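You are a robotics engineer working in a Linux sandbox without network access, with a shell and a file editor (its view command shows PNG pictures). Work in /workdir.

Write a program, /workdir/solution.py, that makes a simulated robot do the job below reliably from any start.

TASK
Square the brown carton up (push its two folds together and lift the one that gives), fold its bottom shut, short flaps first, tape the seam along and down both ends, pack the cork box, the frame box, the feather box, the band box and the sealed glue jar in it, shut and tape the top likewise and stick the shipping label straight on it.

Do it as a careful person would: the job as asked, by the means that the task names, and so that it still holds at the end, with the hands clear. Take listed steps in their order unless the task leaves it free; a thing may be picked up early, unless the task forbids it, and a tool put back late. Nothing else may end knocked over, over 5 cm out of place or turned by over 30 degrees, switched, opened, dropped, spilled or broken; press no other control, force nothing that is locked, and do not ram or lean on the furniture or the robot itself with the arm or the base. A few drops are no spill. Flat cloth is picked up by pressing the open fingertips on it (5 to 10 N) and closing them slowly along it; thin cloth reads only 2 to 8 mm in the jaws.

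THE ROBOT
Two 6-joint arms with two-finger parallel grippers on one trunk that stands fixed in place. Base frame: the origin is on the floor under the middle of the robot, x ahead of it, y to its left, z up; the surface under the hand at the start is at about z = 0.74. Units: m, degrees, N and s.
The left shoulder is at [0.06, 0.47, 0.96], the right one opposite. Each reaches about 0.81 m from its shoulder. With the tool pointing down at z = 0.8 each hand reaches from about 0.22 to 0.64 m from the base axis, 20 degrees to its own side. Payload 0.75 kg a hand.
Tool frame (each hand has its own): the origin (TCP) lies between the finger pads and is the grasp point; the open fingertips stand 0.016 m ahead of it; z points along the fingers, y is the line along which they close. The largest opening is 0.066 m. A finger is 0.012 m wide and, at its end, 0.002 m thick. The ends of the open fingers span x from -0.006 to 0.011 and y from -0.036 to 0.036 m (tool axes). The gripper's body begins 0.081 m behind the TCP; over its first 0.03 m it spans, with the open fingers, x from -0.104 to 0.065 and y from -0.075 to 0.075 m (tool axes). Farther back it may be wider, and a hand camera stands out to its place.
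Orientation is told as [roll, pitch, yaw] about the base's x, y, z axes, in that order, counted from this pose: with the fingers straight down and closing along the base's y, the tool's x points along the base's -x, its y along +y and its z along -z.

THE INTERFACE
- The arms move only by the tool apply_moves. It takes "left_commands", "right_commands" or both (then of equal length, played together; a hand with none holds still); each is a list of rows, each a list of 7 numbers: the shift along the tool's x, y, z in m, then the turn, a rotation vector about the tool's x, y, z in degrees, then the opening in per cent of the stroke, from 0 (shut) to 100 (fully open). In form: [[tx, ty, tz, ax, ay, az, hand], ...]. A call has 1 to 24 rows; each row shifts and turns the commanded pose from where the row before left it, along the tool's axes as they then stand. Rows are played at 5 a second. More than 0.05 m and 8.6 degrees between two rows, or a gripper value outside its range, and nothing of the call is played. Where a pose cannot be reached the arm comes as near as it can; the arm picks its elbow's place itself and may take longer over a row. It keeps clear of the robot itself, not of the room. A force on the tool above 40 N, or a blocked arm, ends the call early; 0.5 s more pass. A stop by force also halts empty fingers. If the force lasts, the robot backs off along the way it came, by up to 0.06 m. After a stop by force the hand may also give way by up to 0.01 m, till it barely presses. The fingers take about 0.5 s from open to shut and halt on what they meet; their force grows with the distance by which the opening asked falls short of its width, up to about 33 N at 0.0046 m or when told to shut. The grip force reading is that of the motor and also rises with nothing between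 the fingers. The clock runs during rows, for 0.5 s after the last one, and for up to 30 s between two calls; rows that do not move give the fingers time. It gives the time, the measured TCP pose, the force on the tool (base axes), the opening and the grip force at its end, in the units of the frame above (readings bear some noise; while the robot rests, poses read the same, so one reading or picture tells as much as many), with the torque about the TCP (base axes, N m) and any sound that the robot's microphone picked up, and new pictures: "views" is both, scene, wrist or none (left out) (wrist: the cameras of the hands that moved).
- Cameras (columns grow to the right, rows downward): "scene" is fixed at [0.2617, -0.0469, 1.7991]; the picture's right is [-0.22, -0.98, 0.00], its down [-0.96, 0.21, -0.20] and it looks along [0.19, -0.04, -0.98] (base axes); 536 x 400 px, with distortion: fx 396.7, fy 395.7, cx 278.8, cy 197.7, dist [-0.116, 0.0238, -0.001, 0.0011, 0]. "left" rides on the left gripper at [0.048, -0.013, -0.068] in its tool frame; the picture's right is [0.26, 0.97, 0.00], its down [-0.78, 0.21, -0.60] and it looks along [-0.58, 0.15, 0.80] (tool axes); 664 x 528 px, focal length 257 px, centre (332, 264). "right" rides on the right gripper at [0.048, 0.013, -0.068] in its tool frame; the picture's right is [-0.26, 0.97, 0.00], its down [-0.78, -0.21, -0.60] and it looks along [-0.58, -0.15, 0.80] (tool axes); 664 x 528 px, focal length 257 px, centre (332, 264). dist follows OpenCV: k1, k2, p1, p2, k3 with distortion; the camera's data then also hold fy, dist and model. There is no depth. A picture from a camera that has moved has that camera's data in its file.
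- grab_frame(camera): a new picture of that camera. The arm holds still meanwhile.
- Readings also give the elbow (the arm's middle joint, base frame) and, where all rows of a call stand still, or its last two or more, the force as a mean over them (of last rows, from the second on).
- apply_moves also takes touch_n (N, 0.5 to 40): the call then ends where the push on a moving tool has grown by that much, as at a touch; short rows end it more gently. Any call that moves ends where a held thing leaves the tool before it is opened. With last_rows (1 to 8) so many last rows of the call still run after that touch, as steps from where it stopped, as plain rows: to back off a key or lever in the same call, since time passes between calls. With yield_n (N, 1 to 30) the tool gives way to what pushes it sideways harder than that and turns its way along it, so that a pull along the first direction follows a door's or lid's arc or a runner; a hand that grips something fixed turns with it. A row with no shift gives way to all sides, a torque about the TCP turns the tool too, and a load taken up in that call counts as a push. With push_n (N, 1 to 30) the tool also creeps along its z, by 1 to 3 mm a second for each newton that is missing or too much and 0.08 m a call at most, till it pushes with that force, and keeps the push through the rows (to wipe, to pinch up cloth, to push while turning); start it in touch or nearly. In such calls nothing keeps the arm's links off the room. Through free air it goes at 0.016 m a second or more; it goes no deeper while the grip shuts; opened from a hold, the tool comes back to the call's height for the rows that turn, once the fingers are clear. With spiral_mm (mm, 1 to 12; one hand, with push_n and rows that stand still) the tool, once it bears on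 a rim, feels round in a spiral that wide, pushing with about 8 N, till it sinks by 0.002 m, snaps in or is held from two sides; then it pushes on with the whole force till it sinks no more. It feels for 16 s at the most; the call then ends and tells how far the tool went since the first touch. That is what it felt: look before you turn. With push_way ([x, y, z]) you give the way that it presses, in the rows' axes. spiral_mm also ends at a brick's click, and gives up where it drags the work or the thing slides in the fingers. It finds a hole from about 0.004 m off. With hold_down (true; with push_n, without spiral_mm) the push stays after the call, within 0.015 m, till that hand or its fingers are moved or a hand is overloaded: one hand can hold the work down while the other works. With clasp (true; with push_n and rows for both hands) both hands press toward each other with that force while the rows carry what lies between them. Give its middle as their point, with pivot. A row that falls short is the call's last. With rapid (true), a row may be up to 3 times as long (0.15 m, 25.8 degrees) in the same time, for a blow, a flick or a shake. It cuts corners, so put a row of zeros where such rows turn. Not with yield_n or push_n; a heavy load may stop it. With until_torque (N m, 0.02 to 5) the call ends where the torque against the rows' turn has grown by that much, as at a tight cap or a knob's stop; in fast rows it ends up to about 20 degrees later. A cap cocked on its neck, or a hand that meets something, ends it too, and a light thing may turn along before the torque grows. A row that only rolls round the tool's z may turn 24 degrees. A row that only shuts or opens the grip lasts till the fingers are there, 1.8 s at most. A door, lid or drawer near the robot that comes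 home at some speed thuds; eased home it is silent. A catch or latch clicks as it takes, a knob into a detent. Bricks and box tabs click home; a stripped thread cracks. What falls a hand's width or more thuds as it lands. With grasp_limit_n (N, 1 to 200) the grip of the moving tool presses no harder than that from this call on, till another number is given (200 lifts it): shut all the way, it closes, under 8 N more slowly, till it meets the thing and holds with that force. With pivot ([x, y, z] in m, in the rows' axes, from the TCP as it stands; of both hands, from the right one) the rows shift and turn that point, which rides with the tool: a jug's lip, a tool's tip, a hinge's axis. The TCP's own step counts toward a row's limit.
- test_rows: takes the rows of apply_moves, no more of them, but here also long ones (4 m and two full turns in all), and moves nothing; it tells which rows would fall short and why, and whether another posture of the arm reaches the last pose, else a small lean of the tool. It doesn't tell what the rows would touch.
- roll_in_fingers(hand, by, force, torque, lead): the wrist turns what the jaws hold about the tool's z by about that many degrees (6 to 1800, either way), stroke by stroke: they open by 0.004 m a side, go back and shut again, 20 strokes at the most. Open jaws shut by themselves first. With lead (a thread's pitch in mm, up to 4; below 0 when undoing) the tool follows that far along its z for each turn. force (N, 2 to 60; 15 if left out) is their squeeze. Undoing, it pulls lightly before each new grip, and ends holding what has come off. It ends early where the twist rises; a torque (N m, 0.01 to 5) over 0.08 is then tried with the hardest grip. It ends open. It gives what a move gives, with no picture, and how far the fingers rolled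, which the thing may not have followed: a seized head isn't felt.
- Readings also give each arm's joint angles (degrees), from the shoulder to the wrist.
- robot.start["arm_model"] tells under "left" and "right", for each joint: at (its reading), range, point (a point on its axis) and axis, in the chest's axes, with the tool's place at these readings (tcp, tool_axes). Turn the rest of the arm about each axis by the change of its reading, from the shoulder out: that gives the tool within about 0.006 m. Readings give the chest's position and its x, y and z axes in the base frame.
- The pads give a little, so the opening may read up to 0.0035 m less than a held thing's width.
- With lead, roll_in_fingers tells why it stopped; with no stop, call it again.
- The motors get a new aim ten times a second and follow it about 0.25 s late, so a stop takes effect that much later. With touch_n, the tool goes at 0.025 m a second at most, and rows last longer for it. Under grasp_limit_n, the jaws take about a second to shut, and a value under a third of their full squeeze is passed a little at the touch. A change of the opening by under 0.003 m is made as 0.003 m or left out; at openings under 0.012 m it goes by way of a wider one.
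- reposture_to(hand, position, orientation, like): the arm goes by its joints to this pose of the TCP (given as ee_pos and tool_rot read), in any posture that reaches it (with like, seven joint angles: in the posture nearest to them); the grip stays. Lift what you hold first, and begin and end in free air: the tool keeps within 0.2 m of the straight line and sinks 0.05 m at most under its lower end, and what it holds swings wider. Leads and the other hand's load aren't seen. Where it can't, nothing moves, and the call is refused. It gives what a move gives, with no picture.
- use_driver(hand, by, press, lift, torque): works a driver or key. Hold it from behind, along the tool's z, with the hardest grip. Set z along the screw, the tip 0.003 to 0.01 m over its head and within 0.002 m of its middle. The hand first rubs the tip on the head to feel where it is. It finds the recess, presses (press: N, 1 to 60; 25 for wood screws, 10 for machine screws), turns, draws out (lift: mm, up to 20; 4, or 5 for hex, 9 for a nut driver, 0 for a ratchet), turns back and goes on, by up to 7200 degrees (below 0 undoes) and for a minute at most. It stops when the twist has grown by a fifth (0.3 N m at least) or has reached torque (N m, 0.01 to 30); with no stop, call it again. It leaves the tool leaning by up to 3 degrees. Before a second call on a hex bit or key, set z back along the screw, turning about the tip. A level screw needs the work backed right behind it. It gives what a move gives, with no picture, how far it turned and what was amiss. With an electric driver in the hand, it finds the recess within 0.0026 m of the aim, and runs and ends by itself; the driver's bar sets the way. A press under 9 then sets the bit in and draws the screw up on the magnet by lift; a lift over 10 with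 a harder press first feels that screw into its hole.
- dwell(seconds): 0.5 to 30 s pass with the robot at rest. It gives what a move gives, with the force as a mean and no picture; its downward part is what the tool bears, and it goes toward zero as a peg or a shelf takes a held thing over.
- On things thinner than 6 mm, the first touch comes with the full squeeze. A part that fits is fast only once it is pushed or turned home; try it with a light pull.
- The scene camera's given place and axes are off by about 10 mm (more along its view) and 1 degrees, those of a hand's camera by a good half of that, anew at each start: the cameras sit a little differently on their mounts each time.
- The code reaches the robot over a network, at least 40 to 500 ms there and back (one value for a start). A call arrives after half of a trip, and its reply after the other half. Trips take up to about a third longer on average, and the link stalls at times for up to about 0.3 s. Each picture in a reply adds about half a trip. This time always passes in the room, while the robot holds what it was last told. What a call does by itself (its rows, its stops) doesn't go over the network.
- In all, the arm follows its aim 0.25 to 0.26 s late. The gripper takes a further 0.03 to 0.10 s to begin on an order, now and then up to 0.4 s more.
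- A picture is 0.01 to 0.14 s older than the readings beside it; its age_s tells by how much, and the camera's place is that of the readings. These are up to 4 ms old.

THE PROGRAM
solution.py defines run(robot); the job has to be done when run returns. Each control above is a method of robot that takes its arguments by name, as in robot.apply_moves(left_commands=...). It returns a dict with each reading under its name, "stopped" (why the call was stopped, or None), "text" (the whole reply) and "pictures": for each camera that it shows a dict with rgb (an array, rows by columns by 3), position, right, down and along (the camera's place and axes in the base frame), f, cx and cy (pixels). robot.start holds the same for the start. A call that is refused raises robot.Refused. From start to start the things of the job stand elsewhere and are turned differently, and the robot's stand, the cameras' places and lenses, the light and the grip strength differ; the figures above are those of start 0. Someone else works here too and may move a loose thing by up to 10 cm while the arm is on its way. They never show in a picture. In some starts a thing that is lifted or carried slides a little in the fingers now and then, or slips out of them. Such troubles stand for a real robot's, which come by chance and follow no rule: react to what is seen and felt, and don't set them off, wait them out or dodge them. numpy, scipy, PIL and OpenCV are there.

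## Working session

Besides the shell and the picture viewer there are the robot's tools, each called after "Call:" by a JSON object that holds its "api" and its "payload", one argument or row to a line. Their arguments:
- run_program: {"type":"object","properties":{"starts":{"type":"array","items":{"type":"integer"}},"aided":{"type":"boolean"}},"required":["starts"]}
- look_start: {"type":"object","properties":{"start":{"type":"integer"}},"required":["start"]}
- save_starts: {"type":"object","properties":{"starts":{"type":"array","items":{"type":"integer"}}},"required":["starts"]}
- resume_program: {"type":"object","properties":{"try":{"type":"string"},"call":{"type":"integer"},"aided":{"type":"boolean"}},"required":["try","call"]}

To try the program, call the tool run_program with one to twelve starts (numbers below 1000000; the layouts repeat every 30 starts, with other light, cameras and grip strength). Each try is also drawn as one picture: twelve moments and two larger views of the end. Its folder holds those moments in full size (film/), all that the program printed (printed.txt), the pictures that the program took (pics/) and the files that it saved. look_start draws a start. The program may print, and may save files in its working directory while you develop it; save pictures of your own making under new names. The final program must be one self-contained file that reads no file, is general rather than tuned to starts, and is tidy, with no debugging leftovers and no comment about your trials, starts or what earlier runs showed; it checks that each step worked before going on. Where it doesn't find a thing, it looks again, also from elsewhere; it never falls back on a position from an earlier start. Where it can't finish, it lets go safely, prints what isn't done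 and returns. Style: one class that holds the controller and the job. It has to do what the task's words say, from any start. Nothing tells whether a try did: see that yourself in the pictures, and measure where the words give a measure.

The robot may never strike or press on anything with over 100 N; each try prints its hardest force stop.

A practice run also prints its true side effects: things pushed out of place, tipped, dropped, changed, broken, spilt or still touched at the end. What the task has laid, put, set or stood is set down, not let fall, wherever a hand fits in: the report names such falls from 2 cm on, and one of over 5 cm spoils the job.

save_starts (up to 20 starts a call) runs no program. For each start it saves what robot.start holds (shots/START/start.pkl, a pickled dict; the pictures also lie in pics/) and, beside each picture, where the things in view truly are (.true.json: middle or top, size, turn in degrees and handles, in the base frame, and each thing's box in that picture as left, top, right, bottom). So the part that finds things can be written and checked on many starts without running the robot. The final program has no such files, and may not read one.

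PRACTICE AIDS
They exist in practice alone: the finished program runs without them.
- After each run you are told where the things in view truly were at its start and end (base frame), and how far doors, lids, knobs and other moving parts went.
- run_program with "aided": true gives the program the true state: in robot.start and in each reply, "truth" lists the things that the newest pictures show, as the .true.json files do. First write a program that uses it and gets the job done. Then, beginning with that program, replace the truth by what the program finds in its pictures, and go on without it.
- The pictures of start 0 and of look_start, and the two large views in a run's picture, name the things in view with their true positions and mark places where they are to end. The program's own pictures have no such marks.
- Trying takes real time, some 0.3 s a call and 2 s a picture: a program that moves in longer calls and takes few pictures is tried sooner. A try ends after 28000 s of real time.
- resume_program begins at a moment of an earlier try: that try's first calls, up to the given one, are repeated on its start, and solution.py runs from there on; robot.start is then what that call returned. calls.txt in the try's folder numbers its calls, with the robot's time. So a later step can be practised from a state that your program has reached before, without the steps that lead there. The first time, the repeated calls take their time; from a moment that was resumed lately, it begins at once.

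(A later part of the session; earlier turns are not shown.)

```bash
cd /workdir; cat src/30_image.py src/50_vision.py
```

```text
def project(view, points):
    """Pixels of points in a view; NaN for those well outside its field."""
    local = (points - view['pose'][:3, 3]) @ view['pose'][:3, :3]
    flat = local[..., :2] / np.where(local[..., 2:] > 0.01, local[..., 2:], np.nan)
    x, y = flat[..., 0], flat[..., 1]
    k1, k2, p1, p2, k3 = view['lens']
    r = np.where(x * x + y * y < 4, x * x + y * y, np.nan)
    gain = 1 + r * (k1 + r * (k2 + r * k3))
    bent = np.stack([x * gain + 2 * p1 * x * y + p2 * (r + 2 * x * x),
                     y * gain + 2 * p2 * x * y + p1 * (r + 2 * y * y)], -1)
    return bent * view['matrix'].diagonal()[:2] + view['matrix'][:2, 2]


def unproject(view, pixels):
    """Points at unit depth, in the camera's axes, for pixels."""
    flat = cv2.undistortPoints(np.asarray(pixels, float).reshape(-1, 1, 2), view['matrix'], view['lens'])[:, 0]
    return np.c_[flat, np.ones(len(flat))]


def sample(image, pixels):
    """An image's values at a 2-D array of pixels."""
    return cv2.remap(image, np.nan_to_num(pixels).astype(np.float32), None, cv2.INTER_LINEAR,
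                     borderMode=cv2.BORDER_REPLICATE)


def tinted(view, colour):
    """How surely each pixel has a colour, from 0 to 1."""
    if colour not in view:
        balanced = cv2.GaussianBlur((view['rgb'] * view['gains']).astype(np.float32), (0, 0), 0.6)
        hsv = cv2.cvtColor(balanced, cv2.COLOR_RGB2HSV)
        hsv[..., 0] = (hsv[..., 0] + 60) % 360 - 60
        low, high = np.array(COLOURS[colour], np.float32).T
        inside = np.minimum(hsv - low, high - hsv) / np.float32([4, 0.04, 0.04])
        view[colour] = np.clip(inside.min(-1) + 0.5, 0, 1)
    return view[colour]


def in_sight(view, points, screens):
    """Which points lie in the picture with neither an arm nor one of the boxes `screens` before them."""
    pixels, eye = project(view, points), view['pose'][:3, 3]
    seen = ((pixels > 3) & (pixels < np.subtract(view['rgb'].shape[1::-1], 4))).all(-1)
    centres, radii = view['arms']
    rays = points[seen] - eye
    along = unit(rays) @ (centres - eye).T
    hidden = (along > 0) & (along < norm(rays)[:, None]) & (norm(centres - eye) ** 2 - along ** 2 < radii ** 2)
    seen[seen] = ~hidden.any(1) & (cast(eye, rays, screens) > 1 - 0.003 / norm(rays))
    return seen


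def outline(view, boxes, samples, screens):
    """Those edge points that lie on the boxes' visible outline: indices, pixels and outward normals."""
    index, places, along = samples
    points, eye = on_boxes(boxes, index, places), view['pose'][:3, 3]
    chosen = np.flatnonzero(in_sight(view, points, screens))
    points, ways = points[chosen], unit(boxes[index[chosen], :3, along[chosen]])
    across = unit(np.cross(points - eye, ways)) * 0.0002
    free, free_behind = (np.isinf(cast(eye, points + sign * across - eye, boxes)) for sign in (1, -1))
    pixels = project(view, points)
    normals = unit((project(view, points + 0.0002 * ways) - pixels)[:, ::-1] * (1, -1))
    outward = np.sign(((project(view, points + across) - pixels) * normals).sum(1)) * np.where(free, 1, -1)
    keep = free != free_behind
    return chosen[keep], pixels[keep], (normals * outward[:, None])[keep]


def nearest_edges(view, colour, pixels, normals, reach):
    """How far along each normal the patch of a colour ends, in pixels, and how clear that end is."""
    steps = np.arange(-reach - 3, reach + 3.1, 0.5)
    track = pixels[:, None] + steps[:, None] * normals[:, None]
    rgb = sample(view['rgb'], track).astype(np.float32)
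    member = cv2.blur(sample(tinted(view, colour), track), (3, 1))
    slope = norm(rgb[:, 2:] - rgb[:, :-2])
    contrast = np.minimum(norm(rgb[:, 9:-3] - rgb[:, 3:-9]) / 15, 1)
    clarity = member[:, 3:-9] * (1 - 0.7 * member[:, 9:-3]) * contrast
    best = np.argmax(clarity * np.exp(-0.7 * (steps[6:-6] / reach) ** 2), 1)
    rows, window = np.arange(len(best)), best[:, None] + 6 + np.arange(-4, 5)
    weights = slope[rows[:, None], window - 1] ** 4 + 1e-6
    return (weights * steps[window]).sum(1) / weights.sum(1), clarity[rows, best]


def top_view(views, colour, height, screens):
    """How surely each cell of GRID has a colour at a height, over the views that see it."""
    points = GRID + height * Z
    seen = [in_sight(view, points.reshape(-1, 3), screens).reshape(GRID.shape[:2]) for view in views]
    votes = [sample(tinted(view, colour), project(view, points)) for view in views]
    return np.sum(np.multiply(seen, votes), 0) / np.maximum(np.sum(seen, 0), 1)


def footprint(boxes, radius=64):
    """The cells that boxes cover, seen from above, round the origin in the middle."""
    image = np.zeros((2 * radius + 1,) * 2, np.float32)
    for box in boxes:
        cv2.fillConvexPoly(image, cv2.convexHull(np.int32(apply(box, CORNERS)[:, 1::-1] / CELL + radius + 0.5)), 1)
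    return image


def feature_tracks(views):
    """Features seen in three or more views: the view, the track and the ray of each sighting."""
    spots, looks, links = [], [], []
    for view in views:
        detector = cv2.SIFT_create(1500, contrastThreshold=0.02, enable_precise_upscale=True)
        keys, look = detector.detectAndCompute(cv2.cvtColor(view['rgb'], cv2.COLOR_RGB2GRAY), None)
        spots.append(unproject(view, [key.pt for key in keys]))
        looks.append(np.sqrt(look / look.sum(1, keepdims=True)))
    first = np.cumsum([0] + [len(s) for s in spots])
    for i, j in itertools.combinations(range(len(views)), 2):
        likeness = looks[i] @ looks[j].T
        match, rows = likeness.argmax(1), np.arange(len(likeness))
        best = likeness[rows, match]
        mutual = best >= likeness.max(0)[match]
        likeness[rows, match] = 0
        pairs = rows[mutual & (1 - best < 0.56 * (1 - likeness.max(1))) & (norm(spots[i] - spots[j][match]) > 0.01)]
        if len(pairs) >= 15:
            _, fits = cv2.findEssentialMat(spots[i][pairs, :2], spots[j][match[pairs], :2], np.eye(3),
                                           cv2.RANSAC, 0.999, 0.004)
            if fits is not None and fits.sum() >= 15:
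                pairs = pairs[fits[:, 0] > 0]
                links.append([first[i] + pairs, first[j] + match[pairs]])
    if len(links) < len(views):
        raise RuntimeError('the cameras see too little to check their places')
    ends = np.hstack(links)
    track = connected_components(sparse.coo_matrix((np.ones(ends.shape[1]), ends), (first[-1],) * 2))[1]
    seen_in = np.repeat(np.arange(len(views)), np.diff(first))
    counts = sparse.coo_matrix((np.ones(len(track)), (track, seen_in))).toarray()
    keep = ((counts.sum(1) >= 3) & (counts.max(1) == 1))[track]
    return seen_in[keep], np.unique(track[keep], return_inverse=True)[1], unit(np.vstack(spots))[keep]


def triangulate(cameras, track, rays, weights):
    """The tracks' points, and for each sighting its miss (rad) and its distance."""
    gather = sparse.csr_matrix((weights, (track, np.arange(len(track)))))
    eyes, ways = cameras[:, :3, 3], np.einsum('nij,nj->ni', cameras[:, :3, :3], rays)
    across = np.eye(3) - 0.99999 * ways[:, :, None] * ways[:, None]
    pull = gather @ np.einsum('nij,nj->ni', across, eyes + ways)
    points = np.linalg.solve((gather @ across.reshape(-1, 9)).reshape(-1, 3, 3), pull[..., None])[..., 0]
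    return points, unit(points[track] - eyes) - ways, norm(points[track] - eyes)

    # ------------------------------------------------------------------ seeing

    def look(self, *cameras):
        """New views from cameras, taken with the arms at rest."""
        hands = [hand for hand in HANDS if hand in cameras]
        if hands:
            self.play({hand: [self.goal(hand)] for hand in hands}, views='both' if 'scene' in cameras else 'wrist')
        pictures = (self.reply if hands else self.robot.grab_frame(camera='scene'))['pictures']
        views = []
        for camera in cameras:
            shot = pictures[camera]
            told = axes(vec(*shot['along']), vec(*shot['down']), shot['position'])
            views.append(self.situate({
                'camera': camera, 'rgb': np.asarray(shot['rgb'], np.uint8), 'lens': vec(*shot.get('dist', [0] * 5)),
                'matrix': np.array([[shot['f'], 0, shot['cx'] - 0.5],
                                    [0, shot.get('fy', shot['f']), shot['cy'] - 0.5], [0, 0, 1]]),
                'told': told if camera == 'scene' else np.linalg.solve(self.read_pose(camera), told),
                'read': {hand: self.joints(hand) - self.offset[hand] for hand in HANDS},
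                'gaps': {hand: self.gap(hand) for hand in HANDS}}))
        return views

    def camera_pose(self, view):
        camera = view['camera']
        pose = view['told'] @ self.mount[camera]
        if camera == 'scene':
            return pose
        return self.base[camera] @ forward(camera, view['read'][camera] + self.offset[camera])[0] @ pose

    def situate(self, view):
        """Adds the camera's true pose, its colour balance and the arms' places to a view."""
        arms = [arm_spheres(hand, (view['read'][hand] + self.offset[hand])[None], hand_spheres(view['gaps'][hand]))
                for hand in HANDS]
        centres, radii = np.vstack([arm[0][0] for arm in arms]), 1.3 * np.hstack([arm[1] for arm in arms]) + 0.006
        pose = self.camera_pose(view)
        outside = norm(centres - pose[:3, 3]) > radii + 0.01
        return {**view, 'pose': pose, 'gains': self.gains[view['camera']], 'arms': (centres[outside], radii[outside])}

    def aim_camera(self, hand, target, azimuth, slope=55, away=0.28):
        """Brings a hand's camera to where it sees a point clear of the fingers, looking about that way."""
        sight = vec(-0.15, 0.05 * SIDE[hand], 1)
        poses, costs = [], []
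        for swing, rise, stretch, roll in itertools.product((0, 25, -25, 50, -50, 80, -80), (0, 12, -12, -24),
                                                            (1, 1.3, 1.7), range(-90, 91, 30)):
            pose = shift(target) @ pointing(azimuth + swing, slope + rise, roll) @ shift(-away * stretch * Z)
            poses.append([pose @ np.linalg.inv(axes(sight, Y, (0.048, -0.012 * SIDE[hand], -0.068)))])
            costs.append(0.1 * abs(swing) + 0.2 * abs(rise) + 12 * (stretch - 1) + 0.02 * abs(roll))
        self.move(hand, poses[self.choose(hand, poses, np.array(costs), enough=30)[0]][0])

    def calibrate(self):
        """Finds the joints' offsets and the cameras' true places from many views of the table."""
        self.park(*HANDS)
        views = self.look('scene')
        for hand in HANDS:
            room, postures = self.gauge(hand), []
            while len(postures) < 13:
                point = self.random.uniform((0.28, -0.1, 0.94), (0.55, 0.45, 1.1)) * (1, SIDE[hand], 1)
                target = self.random.uniform((0.45, -0.2, 0.76), (0.7, 0.15, 0.76))
                roll = self.random.uniform(-30, 30) + 14 * (len(postures) - 6)
                q = self.posture(hand, axes(target - point, Y, point) @ turn(Z, roll) @ turn(Y, 25), 1)
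                if leeway(q) > 14 and room(q[None]).min() > 0.05:
                    postures.append(q)
            for q in postures:
                self.travel(hand, q)
                views += self.look(hand)
            self.park(hand)
        points = self.adjust(views)
        for camera in self.gains:
            pixels = np.vstack([view['rgb'][tinted(view, 'table') > 0.5] for view in views if view['camera'] == camera])
            self.gains[camera] = TABLE_GREEN / pixels.mean(0)
        return [self.situate({key: view[key] for key in view if key != 'table'}) for view in views], points

    def adjust(self, views):
        """Fits the arms' and cameras' errors to the features that the views share; gives the features' places."""
        seen_in, track, rays = feature_tracks(views)
        arm = np.r_[1, 1, 1, 2, 2, 3, [0.005] * 3, [0.6] * 3, [0.003] * 3, 0.4, 0.4, 0]
        spread = np.r_[arm, arm, 0.01, 0.01, 0.02, 1, 1, 1]

        def solve(x, weights):
            errors = x * spread
            for hand, (offset, mount, base) in zip(HANDS, errors[:36].reshape(2, 3, 6)):
                self.offset[hand], self.mount[hand] = offset, motion(mount)
                self.base[hand] = shift(shoulder(hand)) @ motion(base) @ shift(-shoulder(hand))
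            self.mount['scene'] = motion(errors[36:])
            return triangulate(np.array([self.camera_pose(view) for view in views])[seen_in], track, rays, weights)

        x, weights = np.zeros(len(spread)), np.ones(len(track))
        for tolerance in 0.004 * vec(30, 20, 10, 6, 4, 3, 2, 1.5, 1, 1, 1, 1):
            for _ in range(4):
                _, miss, depth = solve(x, weights)
                trust = 1 / (1 + (norm(miss) / tolerance) ** 2)
                weights = (trust / np.maximum(depth, 0.1)) ** 2
            scale, miss = trust[:, None] / (1.5 * tolerance), solve(x, weights)[1]
            slopes = np.array([((solve(x + 0.01 * e, weights)[1] - miss) * scale).ravel() * 100 for e in np.eye(len(x))])
            x -= np.linalg.solve(slopes @ slopes.T + np.eye(len(x)), slopes @ (miss * scale).ravel() + x)
        points, miss, _ = solve(x, weights)
        if np.median(norm(miss)) > 0.003:
            raise RuntimeError('the views do not agree on where the cameras are')
        return points[np.bincount(track, norm(miss) < 0.003) >= 4]

    def fit(self, name, views, pose, spread, frame=None, reaches=(0.03, 0.02, 0.012, 0.006, 0.004, 0.003)):
        """Fits a thing's outline to views; gives the share of it that is confirmed, its pose and its bends.

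        `spread` tells how far each of these may be off: shift and turn in `frame`, then the carton's bends.
        """
        spread = np.pad(np.asarray(spread, float), (0, 15 - len(spread)))
        free = np.flatnonzero(spread)
        frame = shift(pose[:3, 3]) if frame is None else frame
        inner, others = np.linalg.solve(frame, pose), self.obstacles([name])

        def model(x):
            step = np.zeros(15)
            step[free] = x * spread[free]
            moved, bends = frame @ motion(step) @ inner, self.bends + step[6:]
            return {colour: moved @ boxes for colour, boxes in self.parts(name, bends).items()}, moved, bends

        x, share = np.zeros(len(free)), 0.0
        samples = {colour: edge_points(boxes, 0.009 if name in (CARTON, GUN) else 0.005)
                   for colour, boxes in self.parts(name).items() if colour}
        for reach in reaches:
            parts, nudged = model(x)[0], [model(x + 0.001 * e)[0] for e in np.eye(len(x))]
            normal, pull, confirmed, total = np.eye(len(x)), -x, 0, 8
            for colour, (index, places, _) in samples.items():
                screens = np.concatenate([others, *(boxes for key, boxes in parts.items() if key != colour)])
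                moved = np.array([on_boxes(other[colour], index, places) for other in nudged])
                for view in views:
                    chosen, pixels, normals = outline(view, parts[colour], samples[colour], screens)
                    if len(chosen) < 4:
                        continue
                    size = norm(moved[0, chosen] - view['pose'][:3, 3]).mean() / view['matrix'][0, 0]
                    span = int(np.clip(reach / size, 3, 40))
                    miss, clarity = nearest_edges(view, colour, pixels, normals, span)
                    slopes = ((project(view, moved[:, chosen]) - pixels) * normals).sum(-1) * 1000
                    weights = np.where(clarity > 0.2, clarity, 0) / (1 + (3 * miss / span) ** 2) ** 2 * 2 / span
                    normal, pull = normal + (slopes * weights) @ slopes.T, pull + slopes @ (weights * miss)
                    confirmed += ((clarity > 0.2) & (np.abs(miss) < max(1.3, 0.002 / size))).sum()
                    total += len(chosen)
            x, share = x + np.linalg.solve(normal, pull), confirmed / total
        return (share, *model(x)[1:])

    def search(self, name, views, stance, yaws, spread):
        """The best fit of a thing anywhere on the table; `stance` is its pose over the origin before any yaw."""
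        parts, scores = self.parts(name), np.zeros((len(yaws), *GRID.shape[:2]))
        for colour in filter(None, parts):
            votes = top_view(views, colour, (stance @ parts[colour])[:, 2, 3].mean(), np.array(self.fixtures))
            for score, yaw in zip(scores, yaws):
                inside = footprint(turn(Z, yaw) @ stance @ parts[colour])
                ring = cv2.dilate(inside, np.ones((7, 7))) - inside
                score += cv2.filter2D(votes, -1, inside / inside.sum() - ring / ring.sum(), borderType=0)
        best = (0.0, None, None)
        for _ in range(6):
            k, i, j = np.unravel_index(scores.argmax(), scores.shape)
            scores[max(k - 2, 0):k + 3, norm(GRID - GRID[i, j]) < 0.04] = 0
            scores[:, norm(GRID - GRID[i, j]) < 0.04] *= 0.7
            best = max(best, self.fit(name, views, shift(GRID[i, j]) @ turn(Z, yaws[k]) @ stance, spread), key=first)
            if best[0] > 0.7:
                break
        return best

    def stances(self, name):
        """The ways in which a thing may rest on the table, each with the yaws that tell its poses apart."""
        if name == CARTON and name in self.place:
            return [(shift(self.place[name][:3, 3] * (-1, -1, 0)) @ self.place[name], np.arange(-60, 61, 10))]
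        rest = shift((self.table + RESTING[name]) * Z)
        if name == CARTON:
            return [(rest @ turn(X, 90), np.arange(-170, 0, 10))]
        return [(rest, np.arange(-180, 180, 10) if name == GUN else np.arange(-90, 90, 180 if name == JAR else 10))]

    def find(self, name, views, spread=ON_TABLE):
        """Brings a thing's place up to date from views, wherever it now is; tells whether it was seen."""
        found = self.fit(name, views, self.place[name], spread) if name in self.place else (0.0,)
        for stance, yaws in self.stances(name):
            if found[0] < 0.6:
                found = max(found, self.search(name, views, stance, yaws, spread), key=first)
        if found[0] >= 0.5:
            _, self.place[name], self.bends = found
            if name == LABEL:
                self.place[FEEDER] = self.place[LABEL]
        return found[0] >= 0.5

    def see(self, name, cameras=('scene', *HANDS), spread=ON_TABLE):
        """Looks at a thing, if need be from elsewhere; tells how far it is from where it was thought to be."""
        before = self.place.get(name, np.eye(4))
        if self.find(name, self.look(*cameras), spread):
            step = between(before, self.place[name])
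            return norm(step[:3]) + 0.001 * norm(step[3:]) * (name != JAR)
        free = [hand for hand in HANDS if not (self.force[hand].any() or self.clamped(hand))]
        self.stand_back(*free)
        views = self.look('scene')
        for hand, target in itertools.product(free, (vec(0.42, 0, 0), vec(0.48, 0.28, 0))):
            self.aim_camera(hand, target * (1, SIDE[hand], 1) + self.table * Z, -45 * SIDE[hand], away=0.35)
            views += self.look(hand)
            self.park(hand)
        if not self.find(name, views, spread):
            raise RuntimeError(f'the {name} is not to be seen')
        return np.inf

    def review(self):
        """Checks from above that the loose things are still where they were."""
        views = self.look('scene')
        for name in (GUN, LABEL, *GOODS):
            if name not in self.packed and name not in [held for held, _ in self.held.values()]:
                points = wireframe(self.place[name] @ self.body(name))
                if in_sight(views[0], points, self.obstacles([name])).mean() > 0.7:
                    if self.fit(name, views, self.place[name], np.multiply(ON_TABLE, 0.001), reaches=(0.008,))[0] < 0.35:
                        self.find(name, views)

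    def survey(self):
        """Calibrates, then finds the table and everything on it."""
        views, points = self.calibrate()
        self.unknown = []
        names = (CARTON, LABEL, GUN, *GOODS)
        missing = [name for name in names if not self.find(name, views, (0.03, 0.03, 0.01, 0, 0, 15))]
        if len(missing) == len(names):
            raise RuntimeError('nothing is to be seen on the table')
        self.table = np.percentile([self.place[n][2, 3] - RESTING[n] for n in names if n not in missing], 70)
        for name in self.place:
            self.place[name][2, 3] = self.table + RESTING.get(name, RESTING[LABEL])
        green = top_view(views, 'table', self.table, self.obstacles()) > 0.5
        self.edges = vec(GRID[green.sum(1) > 30, 0, 0].min(), GRID[0, green.sum(0) > 20, 1].max())
        self.fence_off(points[(np.abs(points - (0.78, -0.1, self.table + 0.19)) < (0.22, 0.5, 0.1)).all(1)])
        for name in missing:
            self.see(name)
        self.fixtures.append(block((0.5, self.place[GUN][1, 3] - 0.36, self.table), (0.6, 0.4, 0.16)))

    def fence_off(self, points):
        """Makes an obstacle of the board that stands behind the work, from the features on it."""
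        if len(points) < 15:
            return
        terms = np.c_[np.ones(len(points)), points[:, 1:]]
        plane = vec(np.median(points[:, 0]), 0, 0)
        for tolerance in np.geomspace(0.06, 0.01, 12):
            trust = 1 / (1 + ((terms @ plane - points[:, 0]) / tolerance) ** 2)
            plane = np.linalg.lstsq(terms * trust[:, None], points[:, 0] * trust, rcond=None)[0]
        right, left = np.percentile(points[trust > 0.5, 1], (2, 98)) + (-0.08, 0.03)
        middle = vec(0, (right + left) / 2, self.table + 0.13)
        middle[0] = plane @ (1, *middle[1:])
        self.fixtures.append(axes(vec(1, *-plane[1:]), Y, middle) @ block(0.05 * Z, (0.32, left - right, 0.1)))
```

```bash
cd /workdir; cat src/60_goods.py src/70_setup.py
```

```text
    # ------------------------------------------------------------------ carrying things

    def pick(self, hand, name, grasp, width, limit=14):
        """Takes a thing up with the tool at `grasp` in its frame; False if it is no longer where it was."""
        self.move(hand, raised(self.place[name] @ grasp, 0.07), STROKE)
        if self.see(name, (hand, 'scene')) > 0.015:
            return False
        self.go(hand, raised(self.place[name] @ grasp, 0.04), 0.008)
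        self.trim(hand)
        if self.see(name, (hand,)) > 0.015:
            return False
        self.go(hand, raised(self.place[name] @ grasp, 0.033), 0.004)
        self.go(hand, self.place[name] @ grasp, 0.006)
        self.grip(hand, 0, grasp_limit_n=limit)
        if abs(self.gap(hand) + 0.001 - width) > 0.005:
            self.grip(hand, STROKE, grasp_limit_n=200)
            self.go_by(hand, 0.07 * Z)
            return False
        self.held[hand] = name, np.linalg.inv(grasp)
        self.go_by(hand, 0.06 * Z, 0.01)
        return True

    def check_grip(self, hand):
        """Sees how a thing has slid between the pads."""
        name, grip = self.held[hand]
        views = self.look(hand)
        tool = self.tool(hand)
        share, pose, _ = self.fit(name, views, tool @ grip, (0.01, 0.0005, 0.01, 0.5, 10, 0.5), tool)
        if self.has_lost(hand):
            raise RuntimeError(f'the {name} slipped out of the fingers')
        if share > 0.4:
            self.held[hand] = name, np.linalg.solve(tool, pose)

    def holding_at(self, hand, pose):
        """The tool pose that brings the held thing to a pose."""
        return pose @ np.linalg.inv(self.held[hand][1])

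    def let_go(self, hand, opening=STROKE):
        name = self.held[hand][0]
        self.place[name] = self.pose_of(name)
        del self.held[hand]
        self.grip(hand, opening, grasp_limit_n=200)

    def put(self, hand, pose):
        """Sets the held thing down on the table."""
        name = self.held[hand][0]
        self.move(hand, self.holding_at(hand, raised(pose, 0.06)))
        self.check_grip(hand)
        self.go(hand, self.holding_at(hand, raised(pose, 0.018)), 0.01)
        self.trim(hand)
        self.go(hand, self.holding_at(hand, pose), 0.005)
        self.let_go(hand)
        self.place[name] = pose
        self.go_by(hand, 0.07 * Z, 0.015)
        self.see(name, (hand, 'scene'))

    def plan_carry(self, hand, name, poses, costs):
        """The cheapest way for a hand to bring one of the goods to one of the poses: cost, grasp, width, pose."""
        size, here = self.size[name], self.place[name]
        yaws = range(0, 360, 20) if name == JAR else range(0, 360, 90 if size[0] < 0.061 else 180)
        options = list(itertools.product(yaws, (90, 80, 70, 60, 50, 42)))
        grasps = [tip_at((0.008 - size[2] / 2) * Z + 0.01 * cos(slope) * heading(yaw), pointing(yaw, slope))
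                  for yaw, slope in options]
        widths = [size[0] if yaw % 180 == 90 else size[1] for yaw, _ in options]
        best, ranked = (np.inf, None, None, None), []
        for (_, slope), grasp, width in zip(options, grasps, widths):
            margin = self.choose(hand, [[here @ grasp, raised(here @ grasp, 0.07)]], 0, STROKE, [name], enough=9)[1]
            if margin > 0:
                ranked.append((0.05 * abs(80 - slope) + 3 * (width > 0.058) - margin, grasp, width))
        for cost, grasp, width in sorted(ranked, key=first)[:3] if len(poses) else ():
            paths = np.stack([poses @ grasp, raised(poses @ grasp, 0.07)], 1)
            k, margin = self.choose(hand, paths, costs, STROKE, [name], enough=9)
            if margin > 2:
                best = min(best, (cost + costs[k] - margin, grasp, width, poses[k]), key=first)
        return best

    def ferry(self, name, spot, keep_out, hands=HANDS, yaws=range(0, 360, 30), within=1.0):
        """Moves one of the goods to the free place nearest to a spot; tells whether there was a way."""
        for _ in range(4):
            cells = GRID[::4, ::4].reshape(-1, 3)
            cells = cells[(norm(cells[:, :2] - spot) < within) & (cells[:, 0] < 0.62)]
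            rest = (self.table + self.size[name][2] / 2) * Z
            boxes, poses, costs = np.array([*self.obstacles([name]), *keep_out]), [], []
            for yaw in yaws:
                points = cells[:, None] + rest + wireframe(turn(Z, yaw) @ self.body(name))
                room = distance(points, boxes).min((1, 2))
                inside = (points[..., 0].min(1) > self.edges[0]) & (points[..., 1].max(1) < self.edges[1])
                for cell, spare in zip(cells[inside & (room > 0.008)], room[inside & (room > 0.008)]):
                    poses.append(shift(cell + rest) @ turn(Z, yaw))
                    costs.append(40 * norm(cell[:2] - spot) - 200 * min(spare, 0.03))
            plans = {hand: self.plan_carry(hand, name, np.array(poses), np.array(costs)) for hand in hands}
            hand = min(plans, key=lambda hand: plans[hand][0])
            cost, grasp, width, pose = plans[hand]
            if grasp is None:
                return False
            self.park(*(other for other in HANDS if other != hand))
            if self.pick(hand, name, grasp, width):
                self.put(hand, pose)
                return True
        raise RuntimeError(f'the {name} cannot be picked up')

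    def in_the_way(self, boxes, names=GOODS, room=0.0):
        return [name for name in names if name not in self.packed
                and distance(wireframe(self.place[name] @ self.body(name)), np.array(boxes)).min() < room]

    def make_room(self, boxes):
        """Moves the goods that stand in the boxes aside."""
        for _ in range(8):
            self.park(*HANDS)
            self.review()
            names = sorted(self.in_the_way(boxes), key=lambda name: -self.place[name][1, 3])
            if not names:
                return
            if not any(self.ferry(name, vec(0.38, 0.16), boxes) for name in names):
                break
        raise RuntimeError('there is no room to work on the table')

    # ------------------------------------------------------------------ squaring the carton up

    def pin_pose(self, flat, hold, height=0.0, inward=0.0):
        """The left hand's shut fingertips on the strip of the lower layer that the upper one leaves bare."""
        azimuth, slope, swing = hold
        spot = apply(flat, (-0.06, 0, SHORT_HINGE + FLAP - inward))
        spot[2] = self.table + BOARD + height
        attitude = pointing(bearing(-flat[:3, 2]) + azimuth, slope, 90) @ turn(Y, -swing)
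        return tip_at(spot, attitude, vec(0.005, -0.002, 0))

    def lift_pose(self, flat, hold, angle, radius=0.137, off=0.005):
        """The right hand's fingertips under the fold that gives, with the walls opened by an angle."""
        along, (slope, swing) = flat[:3, 0], hold
        hinge = apply(flat, (0.03, 0, 0.085)) * (1, 1, 0) + (self.table + BOARD) * Z
        spot = hinge + (radius * cos(angle) + off * sin(angle)) * along + (radius * sin(angle) - off * cos(angle)) * Z
        return tip_at(spot, pointing(bearing(-along) + swing, max(35, slope - 0.8 * angle)), -0.004 * X)

    def plan_squaring(self):
        """A place for the flat carton where both hands can open it, and the room that this takes."""
        here, plans = self.place[CARTON], []
        sheet = block((0, 0.02, 0), (0.385, 0.06, 0.275))
        points = {name: wireframe(self.place[name] @ self.body(name)) for name in (GUN, FEEDER, *GOODS)}
        staying = [name for name in GOODS if name not in self.in_the_way(self.work_room())]
        for x, y, yaw in itertools.product(np.arange(0.435, 0.5, 0.015), np.arange(-0.22, -0.05, 0.02),
                                           range(-115, -79, 5)):
            flat = shift((x, y, here[2, 3])) @ turn(Z, yaw) @ shift(WIDTH / 2 * X) @ turn(X, 90)
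            swept = np.array([pose @ sheet for pose in line(here, flat, count=4)[1:]])
            tight = -min(0, apply(flat, (0, 0, LONG_HINGE + FLAP))[0] - self.edges[0] + 0.01,
                         *(distance(points[name], swept).min() - 0.005 for name in (GUN, FEEDER)))
            for hold in PIN_HOLDS:
                q = self.posture(LEFT, self.pin_pose(flat, hold), 1)
                if leeway(q) > 8 and tight < 0.025:
                    (centres,), radii = arm_spheres(LEFT, q[None], hand_spheres(0))
                    room = np.array([*swept, *(block(centre, [2 * radius + 0.02] * 3) for centre, radius
                                               in zip(centres, radii) if centre[2] - radius < self.table + 0.05)])
                    step = between(here, flat)
                    moved = sum(distance(points[name], room).min() < 0 for name in staying)
                    plans.append((60 * norm(step[:3]) + 0.1 * norm(step[3:]) + 5 * moved + 1000 * tight, flat, room))
                    break
        for _, flat, room in sorted(plans, key=first):
            if self.squaring_grips(flat, list(GOODS))[0] > 6:
                return flat, room
        raise RuntimeError('there is no place to open the carton')

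    def squaring_grips(self, flat, skip=()):
        """The margin with which the hands can open the carton where it lies, and how each is best held."""
        skip = (CARTON, *HANDS, *skip)
        pins = [[self.pin_pose(flat, hold, 0, inward) for inward in (-0.005, 0.012)] for hold in PIN_HOLDS]
        k, left = self.choose(LEFT, pins, 0.5 * np.arange(len(pins)), 0, skip, enough=8)
        holds = list(itertools.product((56, 64, 72), (0, -15, 15)))
        lifts = [[self.lift_pose(flat, hold, angle, 0.165) for angle in (4, 50, 110)] for hold in holds]
        j, right = self.choose(RIGHT, lifts, 0.1 * np.abs(holds).sum(1), 0, skip, enough=10)
        return min(left, right), PIN_HOLDS[k], holds[j]

    def slide_flat(self, target):
        """Slides the flat carton toward a pose under the right hand's fingertips; small circles let it turn."""
        def hold(pose, azimuth):
            return tip_at(apply(pose, (-0.01, 0.005, 0)), pointing(bearing(pose[:3, 0]) + azimuth, 86))

        azimuth, = self.best(RIGHT, zip(range(0, 360, 30)),
                             lambda azimuth: [hold(self.place[CARTON], azimuth), hold(target, azimuth)],
                             lambda azimuth: 0.02 * abs(azimuth - 120), opening=STROKE)
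        self.move(RIGHT, raised(hold(self.place[CARTON], azimuth), 0.05), STROKE)
        if self.see(CARTON, ('scene', RIGHT)) > 0.02:
            return
        twist = wrap(bearing(target[:3, 0]) - bearing(self.place[CARTON][:3, 0]))
        start, end = hold(self.place[CARTON], azimuth), hold(target, azimuth + np.clip(0.6 * twist, -12, 12))
        self.touch(RIGHT, start, -Z)
        self.press(RIGHT, -12 * Z)
        circles = round(abs(twist) / 8)
        path = line(start, end, count=max(16 * circles, len(line(start, end, 0.006))))
        angles = np.linspace(0, 360 * circles, len(path) + 1)[1:]
        self.play({RIGHT: [shift(0.014 * min(1, angle / 120, (angles[-1] - angle) / 120) * heading(angle)) @ pose
                           for angle, pose in zip(angles, path)]})
        self.press(RIGHT, 0 * Z)
        self.go_by(RIGHT, 0.06 * Z)
        self.place[CARTON] = target
        self.see(CARTON, ('scene', RIGHT))

    def touch(self, hand, target, way):
        """Brings a hand up to a surface, the last part slowly and along `way`."""
        self.go(hand, shift(-0.016 * way) @ target, 0.015)
        self.trim(hand)
        self.go(hand, target, 0.004)

    def open_carton(self):
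        """Pushes the right fold toward the left one and lifts it, while the left hand holds the lower layer."""
        self.see(CARTON, ('scene',))
        heights = itertools.cycle((0.003, 0.0045, 0.0015))
        for _ in range(12):
            target, room = self.plan_squaring()
            self.make_room([*room, *self.work_room()])
            step = between(self.place[CARTON], target)
            if norm(step[:3]) > 0.03 or self.squaring_grips(self.place[CARTON])[0] < 3:
                self.slide_flat(target)
            elif self.lift_fold(next(heights)):
                return
        raise RuntimeError('the carton does not open')

    def opened(self, flat, angle):
        """Notes that the walls have opened by an angle over a front wall that has stayed put."""
        self.place[CARTON] = flat @ shift(WIDTH / 2 * (heading(angle) - heading(2)))
        self.bends[0] = angle

    def lift_fold(self, height):
        """One try at opening the flat carton, with the left fingers coming in at a height; tells whether it opened."""
        _, pin, hold = self.squaring_grips(self.place[CARTON])
        self.move(RIGHT, raised(self.lift_pose(self.place[CARTON], hold, 4, 0.165), 0.06), 0)
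        self.move(LEFT, self.pin_pose(self.place[CARTON], pin, 0.065, -0.006), 0)
        if self.see(CARTON) > 0.01:
            return False
        flat = self.place[CARTON]
        self.touch(LEFT, self.pin_pose(flat, pin, height + 0.003, -0.008), -Z)
        self.go(LEFT, self.pin_pose(flat, pin, height + 0.002, -0.006), 0.001)
        self.trim(LEFT)
        self.go(LEFT, self.pin_pose(flat, pin, height, 0.002), 0.002)
        self.trace('in')
        self.go(LEFT, self.pin_pose(flat, pin, 0, 0.008), 0.0008, force=-16 * Z)
        self.see(CARTON)
        flat = self.place[CARTON]
        self.touch(RIGHT, self.lift_pose(flat, hold, 2.3, 0.163), -Z)
        self.go(RIGHT, self.lift_pose(flat, hold, 2.3, 0.14), 0.004)
        self.play({RIGHT: [self.lift_pose(flat, hold, angle) for angle in np.arange(3, 46, 2)]})
        self.opened(flat, 42)
        share = self.fit(CARTON, self.look('scene', LEFT), self.place[CARTON], (0.01, 0.01, 0, 0, 0, 4, 0.3))[0]
        self.trace('lift %.2f' % share)
        if share < 0.7:
            self.press(LEFT, 0 * Z)
            self.go(LEFT, self.pin_pose(flat, pin, 0.005, -0.008), 0.004)
            self.play({RIGHT: [self.lift_pose(flat, hold, angle) for angle in np.arange(43, 3, -2.5)]})
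            self.go(RIGHT, self.lift_pose(flat, hold, 4, 0.17), 0.01)
            self.opened(flat, 2)
        else:
            arc = [self.lift_pose(flat, hold, angle, 0.148 - angle / 4000) for angle in np.arange(48, 112, 3)]
            self.play({RIGHT: arc})
            self.wait(10)
            self.trace('top')
            self.play({RIGHT: arc[::-1]})
            self.go(RIGHT, self.lift_pose(flat, hold, 25, 0.19), 0.01)
            self.press(LEFT, 0 * Z)
            self.go_by(LEFT, 0.012 * Z, 0.004)
            self.opened(flat, 45)
        self.go(LEFT, self.pin_pose(flat, pin, 0.065, -0.008), 0.015)
        self.go(LEFT, self.pin_pose(flat, pin, 0.1, -0.03), 0.015)
        self.park(LEFT)
        self.see(CARTON, ('scene', RIGHT), LYING)
        return self.bends[0] > 25

    def work_room(self):
        """The space in which the carton is stood up, shut and turned over."""
        return [shift((*WORK_SPOT, self.table)) @ turn(Z, WORK_YAW) @ block((0, 0, 0), (0.33, 0.22, 0.2)),
                block((WORK_SPOT[0] + 0.02, WORK_SPOT[1] - 0.02, self.table), (0.28, 0.29, 0.2))]

    def stand_back(self, *hands):
        """Takes hands off the work."""
        for hand in hands:
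            if self.force[hand].any():
                self.press(hand, 0 * Z)
            tool = self.goal(hand)
            if self.gauge(hand)(self.aim[hand][None]).min() < 0.02:
                ways = [shift(up * Z - back * tool[:3, 2]) @ tool for back in (0.05, 0.025, 0) for up in (0.01, 0.06)]
                self.go(hand, ways[self.choose(hand, [[way] for way in ways], bend=None)[0]], 0.012)
        self.park(*hands)
```

```bash
cd /workdir; cat src/72_stand.py src/74_shut.py src/90_run.py
```

```text
    # ------------------------------------------------------------------ handling the open carton

    def flap(self, k, fold=None):
        """The frame of one of the flaps at the end that is being worked on."""
        return self.place[CARTON] @ flap_frame(self.bends[0], k, self.bends[1 + k] if fold is None else fold)

    def standing(self, spot=WORK_SPOT, yaw=WORK_YAW):
        """The carton's pose when it stands at a spot, on its lower flaps' edges or on its shut bottom."""
        return shift((*spot, self.table + (FACE if self.bends[5] > 45 else LONG_HINGE + FLAP))) @ turn(Z, yaw)

    def take_flap(self, hand, grasp, spread):
        """Shuts a hand on its long flap."""
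        k = LONG_FLAP[hand]
        for _ in range(4):
            self.move(hand, self.flap(k) @ before_edge(grasp), 0.045)
            if self.see(CARTON, ('scene', hand), spread) < 0.02:
                self.go(hand, self.flap(k) @ grasp, 0.01)
                self.trim(hand)
                self.grip(hand, 0)
                if self.clamped(hand):
                    return
                self.leave_flap(hand)
        raise RuntimeError(f'the {hand} hand does not get hold of the flap')

    def leave_flap(self, hand):
        self.held.pop(hand, None)
        self.grip(hand, 0.045)
        self.go_by(hand, 0.05 * self.flap(LONG_FLAP[hand])[:3, 2], 0.015)

    def stand_up(self, along, leans):
        """Takes the lying carton by its upper flap and holds it upright over the work spot; gives the grasp."""
        def stages():
            lying = self.place[CARTON]
            middle = vec(*(lying[:2, 3] + WORK_SPOT) / 2, self.standing()[2, 3] + 0.07)
            return raised(lying, 0.06), axes(Z, np.cross(Z, lying[:3, 0]), middle), raised(self.standing(), 0.06)

        def path(lean, roll, tilt):
            grasp = edge_grasp(along, lean, roll, tilt=tilt)
            return [self.flap(2) @ before_edge(grasp), self.flap(2) @ grasp,
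                    *(pose @ straight @ edge_grasp(along, lean, roll)
                      for a, b in zip(stages(), stages()[1:]) for pose in (a, *line(a, b, count=4)))]

        straight = flap_frame(self.bends[0], 2, 0)
        lean, roll, tilt = self.best(RIGHT, itertools.product(leans, (0, 180), (0, 8, 16, 22)), path,
                                     lambda lean, roll, tilt: 0.1 * abs(lean - leans[0]) + 0.15 * tilt,
                                     opening=0.045, skip=[CARTON])
        self.take_flap(RIGHT, edge_grasp(along, lean, roll, tilt=tilt), LYING)
        grasp = edge_grasp(along, lean, roll)
        lifted, upright, over = stages()
        self.held[RIGHT] = CARTON, np.linalg.inv(straight @ grasp)
        self.go(RIGHT, self.holding_at(RIGHT, lifted), 0.01, 3)
        self.go(RIGHT, self.holding_at(RIGHT, upright), 0.012, 4)
        self.move(RIGHT, self.holding_at(RIGHT, over))
        self.go(RIGHT, self.holding_at(RIGHT, raised(over, -0.045)), 0.01)
        self.trim(RIGHT)
        self.place[CARTON] = self.pose_of(CARTON)
        del self.held[RIGHT]
        if not self.clamped(RIGHT):
            raise RuntimeError('the carton slipped out of the fingers')
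        return grasp

    def work_flaps(self, pose, grasps, states):
        """Leads the long flaps through states, each the angle between the walls and the flaps' fold."""
        self.play({hand: [pose @ flap_frame(skew, LONG_FLAP[hand], fold) @ grasp for skew, fold in states]
                   for hand, grasp in grasps.items()})

    def second_grasp(self, along, pose, states):
        """The left hand's grasp with which it can follow its flap through states."""
        def path(lean, roll):
            return [self.flap(0) @ before_edge(edge_grasp(along, lean, roll)),
                    *(pose @ flap_frame(skew, 0, fold) @ edge_grasp(along, lean, roll) for skew, fold in states)]

        return edge_grasp(along, *self.best(LEFT, itertools.product((30, 40, 50, 60), (0, 180)), path,
                                            lambda lean, roll: 0.05 * lean, opening=0.045, skip=[CARTON, RIGHT]))

    def square_walls(self):
        """Stands the carton bottom up and folds its corners the other way, so far that they spring back square."""
        grasps = {RIGHT: self.stand_up(0.075, (0, 10, -10, -20))}
        pose, peak = raised(self.standing(), 0.015), 152
        for _ in range(4):
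            grasps[LEFT] = self.second_grasp(0.075, pose, [(self.bends[0], 0), (90, 0), (peak, 0)])
            self.take_flap(LEFT, grasps[LEFT], HANGING)
            self.work_flaps(pose, grasps, np.linspace((self.bends[0], 0), (peak, 0), 24))
            self.wait(10)
            self.trace('peak')
            self.work_flaps(pose, grasps, np.linspace((peak, 0), (90, 0), 18))
            self.place[CARTON], self.bends[0] = pose, 90
            self.leave_flap(LEFT)
            self.see(CARTON, spread=HANGING)
            miss = 90 - self.bends[0]
            if abs(miss) < 4:
                break
            peak = np.clip(peak + 1.6 * miss, 20, 172) if miss * (peak - 90) > 0 else 90 + 15 * np.sign(miss)
        self.go(RIGHT, self.standing() @ flap_frame(90, 2, 0) @ grasps[RIGHT], 0.004)
        self.place[CARTON] = self.standing()
        self.leave_flap(RIGHT)
        self.see(CARTON, spread=STANDING)
        if abs(self.bends[0] - 90) > 7:
            raise RuntimeError('the carton does not stay square')

    def shift_carton(self, spot=WORK_SPOT, yaw=WORK_YAW, within=0.02):
        """Draws the standing carton to a place by its near flap, unless it is there."""
        target = self.standing(spot, yaw)
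        for _ in range(4):
            step = between(self.place[CARTON], target)
            if norm(step[:3]) < within and norm(step[3:]) < 300 * within:
                return
            self.park(LEFT)
            local = flap_frame(self.bends[0], 2, self.bends[3])
            grasp = edge_grasp(0, *self.best(
                RIGHT, itertools.product((0, 20, 40, -20), (0, 180)),
                lambda *hold: [pose @ local @ edge_grasp(0, *hold, depth) for pose, depth in
                               ((self.place[CARTON], -0.02), (self.place[CARTON], 0.04), (target, 0.04))],
                lambda lean, roll: 0.1 * abs(lean - 20), opening=0.045, skip=[CARTON]), 0.04)
            self.take_flap(RIGHT, grasp, STANDING)
            grip = np.linalg.solve(self.place[CARTON], self.goal(RIGHT))
            self.play({RIGHT: [raised(pose @ grip, 0.006) for pose in line(self.place[CARTON], target, 0.008, 3)]})
            self.go(RIGHT, target @ grip, 0.003)
            self.place[CARTON] = target
            self.leave_flap(RIGHT)
            self.see(CARTON, ('scene', RIGHT), STANDING)
        raise RuntimeError('the carton does not come to its place')

    # ------------------------------------------------------------------ folding an end shut

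    def on_flap(self, k, fold, radius, attitude, along=0.0, beside=0.0):
        """Fingertips on the outside of a flap; the attitude is in the carton's frame."""
        spot = apply(flap_frame(self.bends[0], k, fold), (along, -BOARD / 2, radius))
        return self.place[CARTON] @ tip_at(spot, attitude, beside)

    def push_short_flap(self, hand):
        """One hand folds its short flap in while the other one backs the opposite wall."""
        def on(hand, fold, radius, swing, slope):
            frame = flap_frame(self.bends[0], SHORT_FLAP[hand], fold)
            attitude = pointing(90 + 90 * SIDE[hand] + swing, max(slope, fold / 2))
            return self.place[CARTON] @ tip_on(apply(frame, (0, -BOARD / 2, radius)), attitude, frame[:3, 1])

        def backing(*hold):
            pose = on(other, 0, -0.012, *hold)
            return [shift(-0.025 * self.flap(SHORT_FLAP[other], 0)[:3, 1]) @ pose, pose]

        def arc(*hold):
            return [on(hand, fold, 0.058, *hold) for fold in np.arange(self.bends[1 + k] - 25, 121, 5)]

        def awkward(swing, slope):
            return 0.1 * abs(swing) + 0.1 * abs(slope - 45)

        other, k = OTHER[hand], SHORT_FLAP[hand]
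        holds = list(itertools.product((0, -15, -30, 15), (35, 45, 55)))
        back = self.best(other, holds, backing, awkward, opening=0, skip=[hand])
        push = self.best(hand, holds, arc, awkward, opening=0, skip=[CARTON, other])
        self.move(other, backing(*back)[0], 0)
        self.move(hand, arc(*push)[0], 0)
        if self.see(CARTON, spread=STANDING) > 0.012:
            return
        self.go(other, backing(*back)[1], 0.005)
        path = arc(*push)
        self.play({hand: path + path[-1:] * 5})
        self.trace('short')
        self.play({hand: [*path[:-16:-2], raised(path[-15], 0.02), raised(path[-15], 0.04)]})
        self.go(other, backing(*back)[0])
        self.bends[1 + k] = 60
        self.see(CARTON, spread=STANDING)

    def crease_short_flap(self, k, opening):
        """The right hand pinches a short flap to its wall, so that it springs back no higher than level."""
        def path(lean, roll):
            stages = ((0.055, 0.065, 10), (0.052, 0, 3), (0.048, -0.03, 0))
            return [self.flap(k, 0) @ tip_at((0.08 * sin(-lean) - 0.008 * cos(roll), inner - STROKE / 2, height),
                                             turn(X, tilt) @ turn(Y, 180 + lean) @ turn(Z, roll + 180))
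                    for inner, height, tilt in stages]

        before, self.bends[1 + k] = self.bends[1 + k], 120
        hold = self.best(RIGHT, itertools.product((10, -10, 18, -18), (0, 180)), path, opening=STROKE)
        self.bends[1 + k] = before
        self.move(RIGHT, path(*hold)[0], STROKE)
        if self.see(CARTON, ('scene', RIGHT), STANDING) > 0.012:
            return
        above, level, deep = path(*hold)
        self.play({RIGHT: line(self.goal(RIGHT), level, 0.008) + line(level, deep, 0.006)})
        for gap in np.linspace(STROKE, opening, 4)[1:]:
            self.opening[RIGHT] = gap
            self.go(RIGHT, shift((gap / 2 - 0.018) * self.flap(k, 0)[:3, 1]) @ deep, 0.003)
        self.wait(5)
        self.trace('pinch')
        self.opening[RIGHT] = 0.05
        self.play({RIGHT: line(self.goal(RIGHT), deep, 0.008) + line(deep, level, 0.008) + line(level, above, 0.015)})
        self.bends[1 + k] = 88
        self.see(CARTON, ('scene', RIGHT), STANDING)

    def fold_short_flaps(self):
        self.see(CARTON, ('scene', RIGHT), STANDING)
        for hand in (LEFT, RIGHT) * 3:
            if self.bends[1 + SHORT_FLAP[hand]] < 45:
                self.shift_carton()
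                self.push_short_flap(hand)
        self.park(LEFT)
        for opening, k in itertools.product((0.018, 0.014, 0.012), (3, 1)):
            if 45 < self.bends[1 + k] < 84:
                self.crease_short_flap(k, opening)
        if self.bends[[2, 4]].min() < 80:
            raise RuntimeError('the short flaps do not stay down')

    def fold_long_flaps(self):
        """Each hand folds a long flap while the other one steadies the carton; the left one then holds both down."""
        def left(fold, radius, along, side, outer=0):
            return self.on_flap(0, fold, radius, pointing(180, 57, 90 - 90 * side), along, outer * side * STROKE / 2 * Y)

        def right(fold, radius, side):
            return self.on_flap(2, fold, radius, pointing(-90, 52, 90 * side), 0, side * STROKE / 2 * Y)

        for _ in range(4):
            self.shift_carton()
            far, near = self.bends[1], self.bends[3] - 20
            a, = self.best(LEFT, zip((1, -1)), lambda side: [left(far, 0.11, 0, side), left(90, 0.044, 0.055, side, 1)],
                           skip=(CARTON, RIGHT))
            b, = self.best(RIGHT, zip((1, -1)), lambda side: [right(near, 0.062, side), right(90, 0.052, side)],
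                           skip=(CARTON, LEFT))
            self.move(RIGHT, right(near, 0.062, b), STROKE)
            self.move(LEFT, left(far, 0.11, 0, a), 0.045)
            if self.see(CARTON, spread=STANDING) < 0.01:
                break
        self.go(LEFT, left(self.bends[1], 0.05, 0, a), 0.015)
        self.go(LEFT, left(0, 0.03, 0, a), 0.006)
        self.grip(LEFT, 0)
        self.play({RIGHT: [right(fold, np.interp(fold, (30, 90), (0.062, 0.052)), b)
                           for fold in np.linspace(near, 90, 24)]})
        self.press(RIGHT, -10 * Z - 3 * self.place[CARTON][:3, 1])
        self.trace('near')
        self.grip(LEFT, 0.026)
        self.go(LEFT, left(0, 0.05, 0.055, a), 0.015)
        self.opening[LEFT] = STROKE
        self.go(LEFT, left(-5, 0.062, 0.055, a, 1), 0.01)
        self.play({LEFT: [left(fold, np.interp(fold, (40, 90), (0.062, 0.044)), 0.055, a, 1)
                          for fold in np.linspace(-5, 90, 22)]})
        self.press(LEFT, -18 * Z)
        self.bends[1:5] = 90
        self.press(RIGHT, 0 * Z)
        self.go_by(RIGHT, 0.05 * (Z + self.place[CARTON][:3, 1]))
        self.see(CARTON, spread=STANDING)
        if self.tool(LEFT)[2, 3] - self.goal(LEFT)[2, 3] > 0.008:
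            raise RuntimeError('the long flaps do not go down')
        self.bends[1:5] = 90

    # ------------------------------------------------------------------ taping

    def roller_at(self, along, height, lean):
        """The tool pose that has the roller over the seam, at a height above the shut end."""
        gun = shift((along, 0, FACE + height)) @ turn(Y, 90 + lean) @ turn(X, -90)
        return self.holding_at(RIGHT, self.place[CARTON] @ gun)

    def hold_edge(self):
        """The left hand bears on the carton's far edge, clear of the seam."""
        def pose(azimuth, slope):
            return self.place[CARTON] @ tip_at((0, -0.066, FACE), pointing(azimuth, slope))

        target = pose(*self.best(LEFT, itertools.product((125, 140, 110), (45, 55)), lambda *hold: [pose(*hold)],
                                 lambda azimuth, slope: 0.2 * (abs(azimuth - 125) + slope), opening=0))
        self.move(LEFT, raised(target, 0.025), 0)
        self.go(LEFT, target, 0.005)
        self.press(LEFT, -20 * Z)

    def lay_tape(self):
        """Rolls one strip up the far end wall, along the seam and down the near end wall, and cuts it."""
        wall = END + ROLLER
        self.move(RIGHT, self.roller_at(-wall - 0.025, 0.03, -5))
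        self.check_grip(RIGHT)
        self.see(CARTON)
        along, across = self.place[CARTON][:3, :2].T
        self.touch(RIGHT, self.roller_at(-wall, -0.035, -15), along)
        self.trace('wall', GUN)
        self.press(RIGHT, 12 * along, 12)
        self.go(RIGHT, self.roller_at(-wall, -0.002, -15), 0.003)
        self.go(RIGHT, self.roller_at(-wall, 0.004, -15), 0.0015, force=0 * Z)
        for place in ((-wall, 0.025, 0), (-0.097, 0.022, 6), (-0.097, ROLLER, 6)):
            self.go(RIGHT, self.roller_at(*place), 0.004)
        self.press(RIGHT, -16 * Z)
        self.go(RIGHT, self.roller_at(-0.04, ROLLER, 6), 0.005)
        self.trace('top', GUN)
        self.press(LEFT, 0 * Z)
        self.go_by(LEFT, 0.03 * (Z + along))
        self.go_by(LEFT, -0.2 * across)
        self.go(RIGHT, self.roller_at(0.08, ROLLER, 10), 0.006)
        self.hold_edge()
        self.trace('edge')
        self.go(RIGHT, self.roller_at(0.101, ROLLER, 10), 0.003, force=-9 * Z)
        self.press(RIGHT, 0 * Z)
        self.play({RIGHT: [self.roller_at(*place) for place in
                           np.linspace((0.101, ROLLER + 0.002, 10), (wall + 0.012, ROLLER + 0.005, 72), 15)]})
        self.go(RIGHT, self.roller_at(wall + 0.008, -0.007, 72), 0.004)
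        self.trim(RIGHT)
        self.go(RIGHT, self.roller_at(wall, -0.008, 72), 0.003)
        self.press(RIGHT, -10 * along, 10)
        self.trace('near', GUN)
        self.go(RIGHT, self.roller_at(wall, -0.058, 72), 0.003)
        self.press(RIGHT, -3 * along)
        self.sounds = ''
        for lean in range(64, 25, -6):
            if 'snap' not in self.sounds:
                self.go(RIGHT, self.roller_at(wall, -0.058, lean), swing=3)
        self.go(RIGHT, shift(0.03 * along) @ self.goal(RIGHT), 0.015, force=0 * Z)
        self.go_by(RIGHT, 0.08 * Z)

    def seal(self):
        """Folds the long flaps down and tapes the seam."""
        self.fold_long_flaps()
        if not any(self.pick(RIGHT, GUN, GUN_GRASP, 0.022, 200) for _ in range(5)):
            raise RuntimeError('the tape gun cannot be picked up')
        home = self.place[GUN]
        self.lay_tape()
        self.stand_back(LEFT)
        self.put(RIGHT, home)
        self.see(CARTON, ('scene',))

    def steps(self):
        return [('find the things', self.survey), ('open the carton', self.open_carton),
                ('square the carton up', self.square_walls), ('fold the short bottom flaps', self.fold_short_flaps),
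                ('shut and tape the bottom', self.seal)]
```

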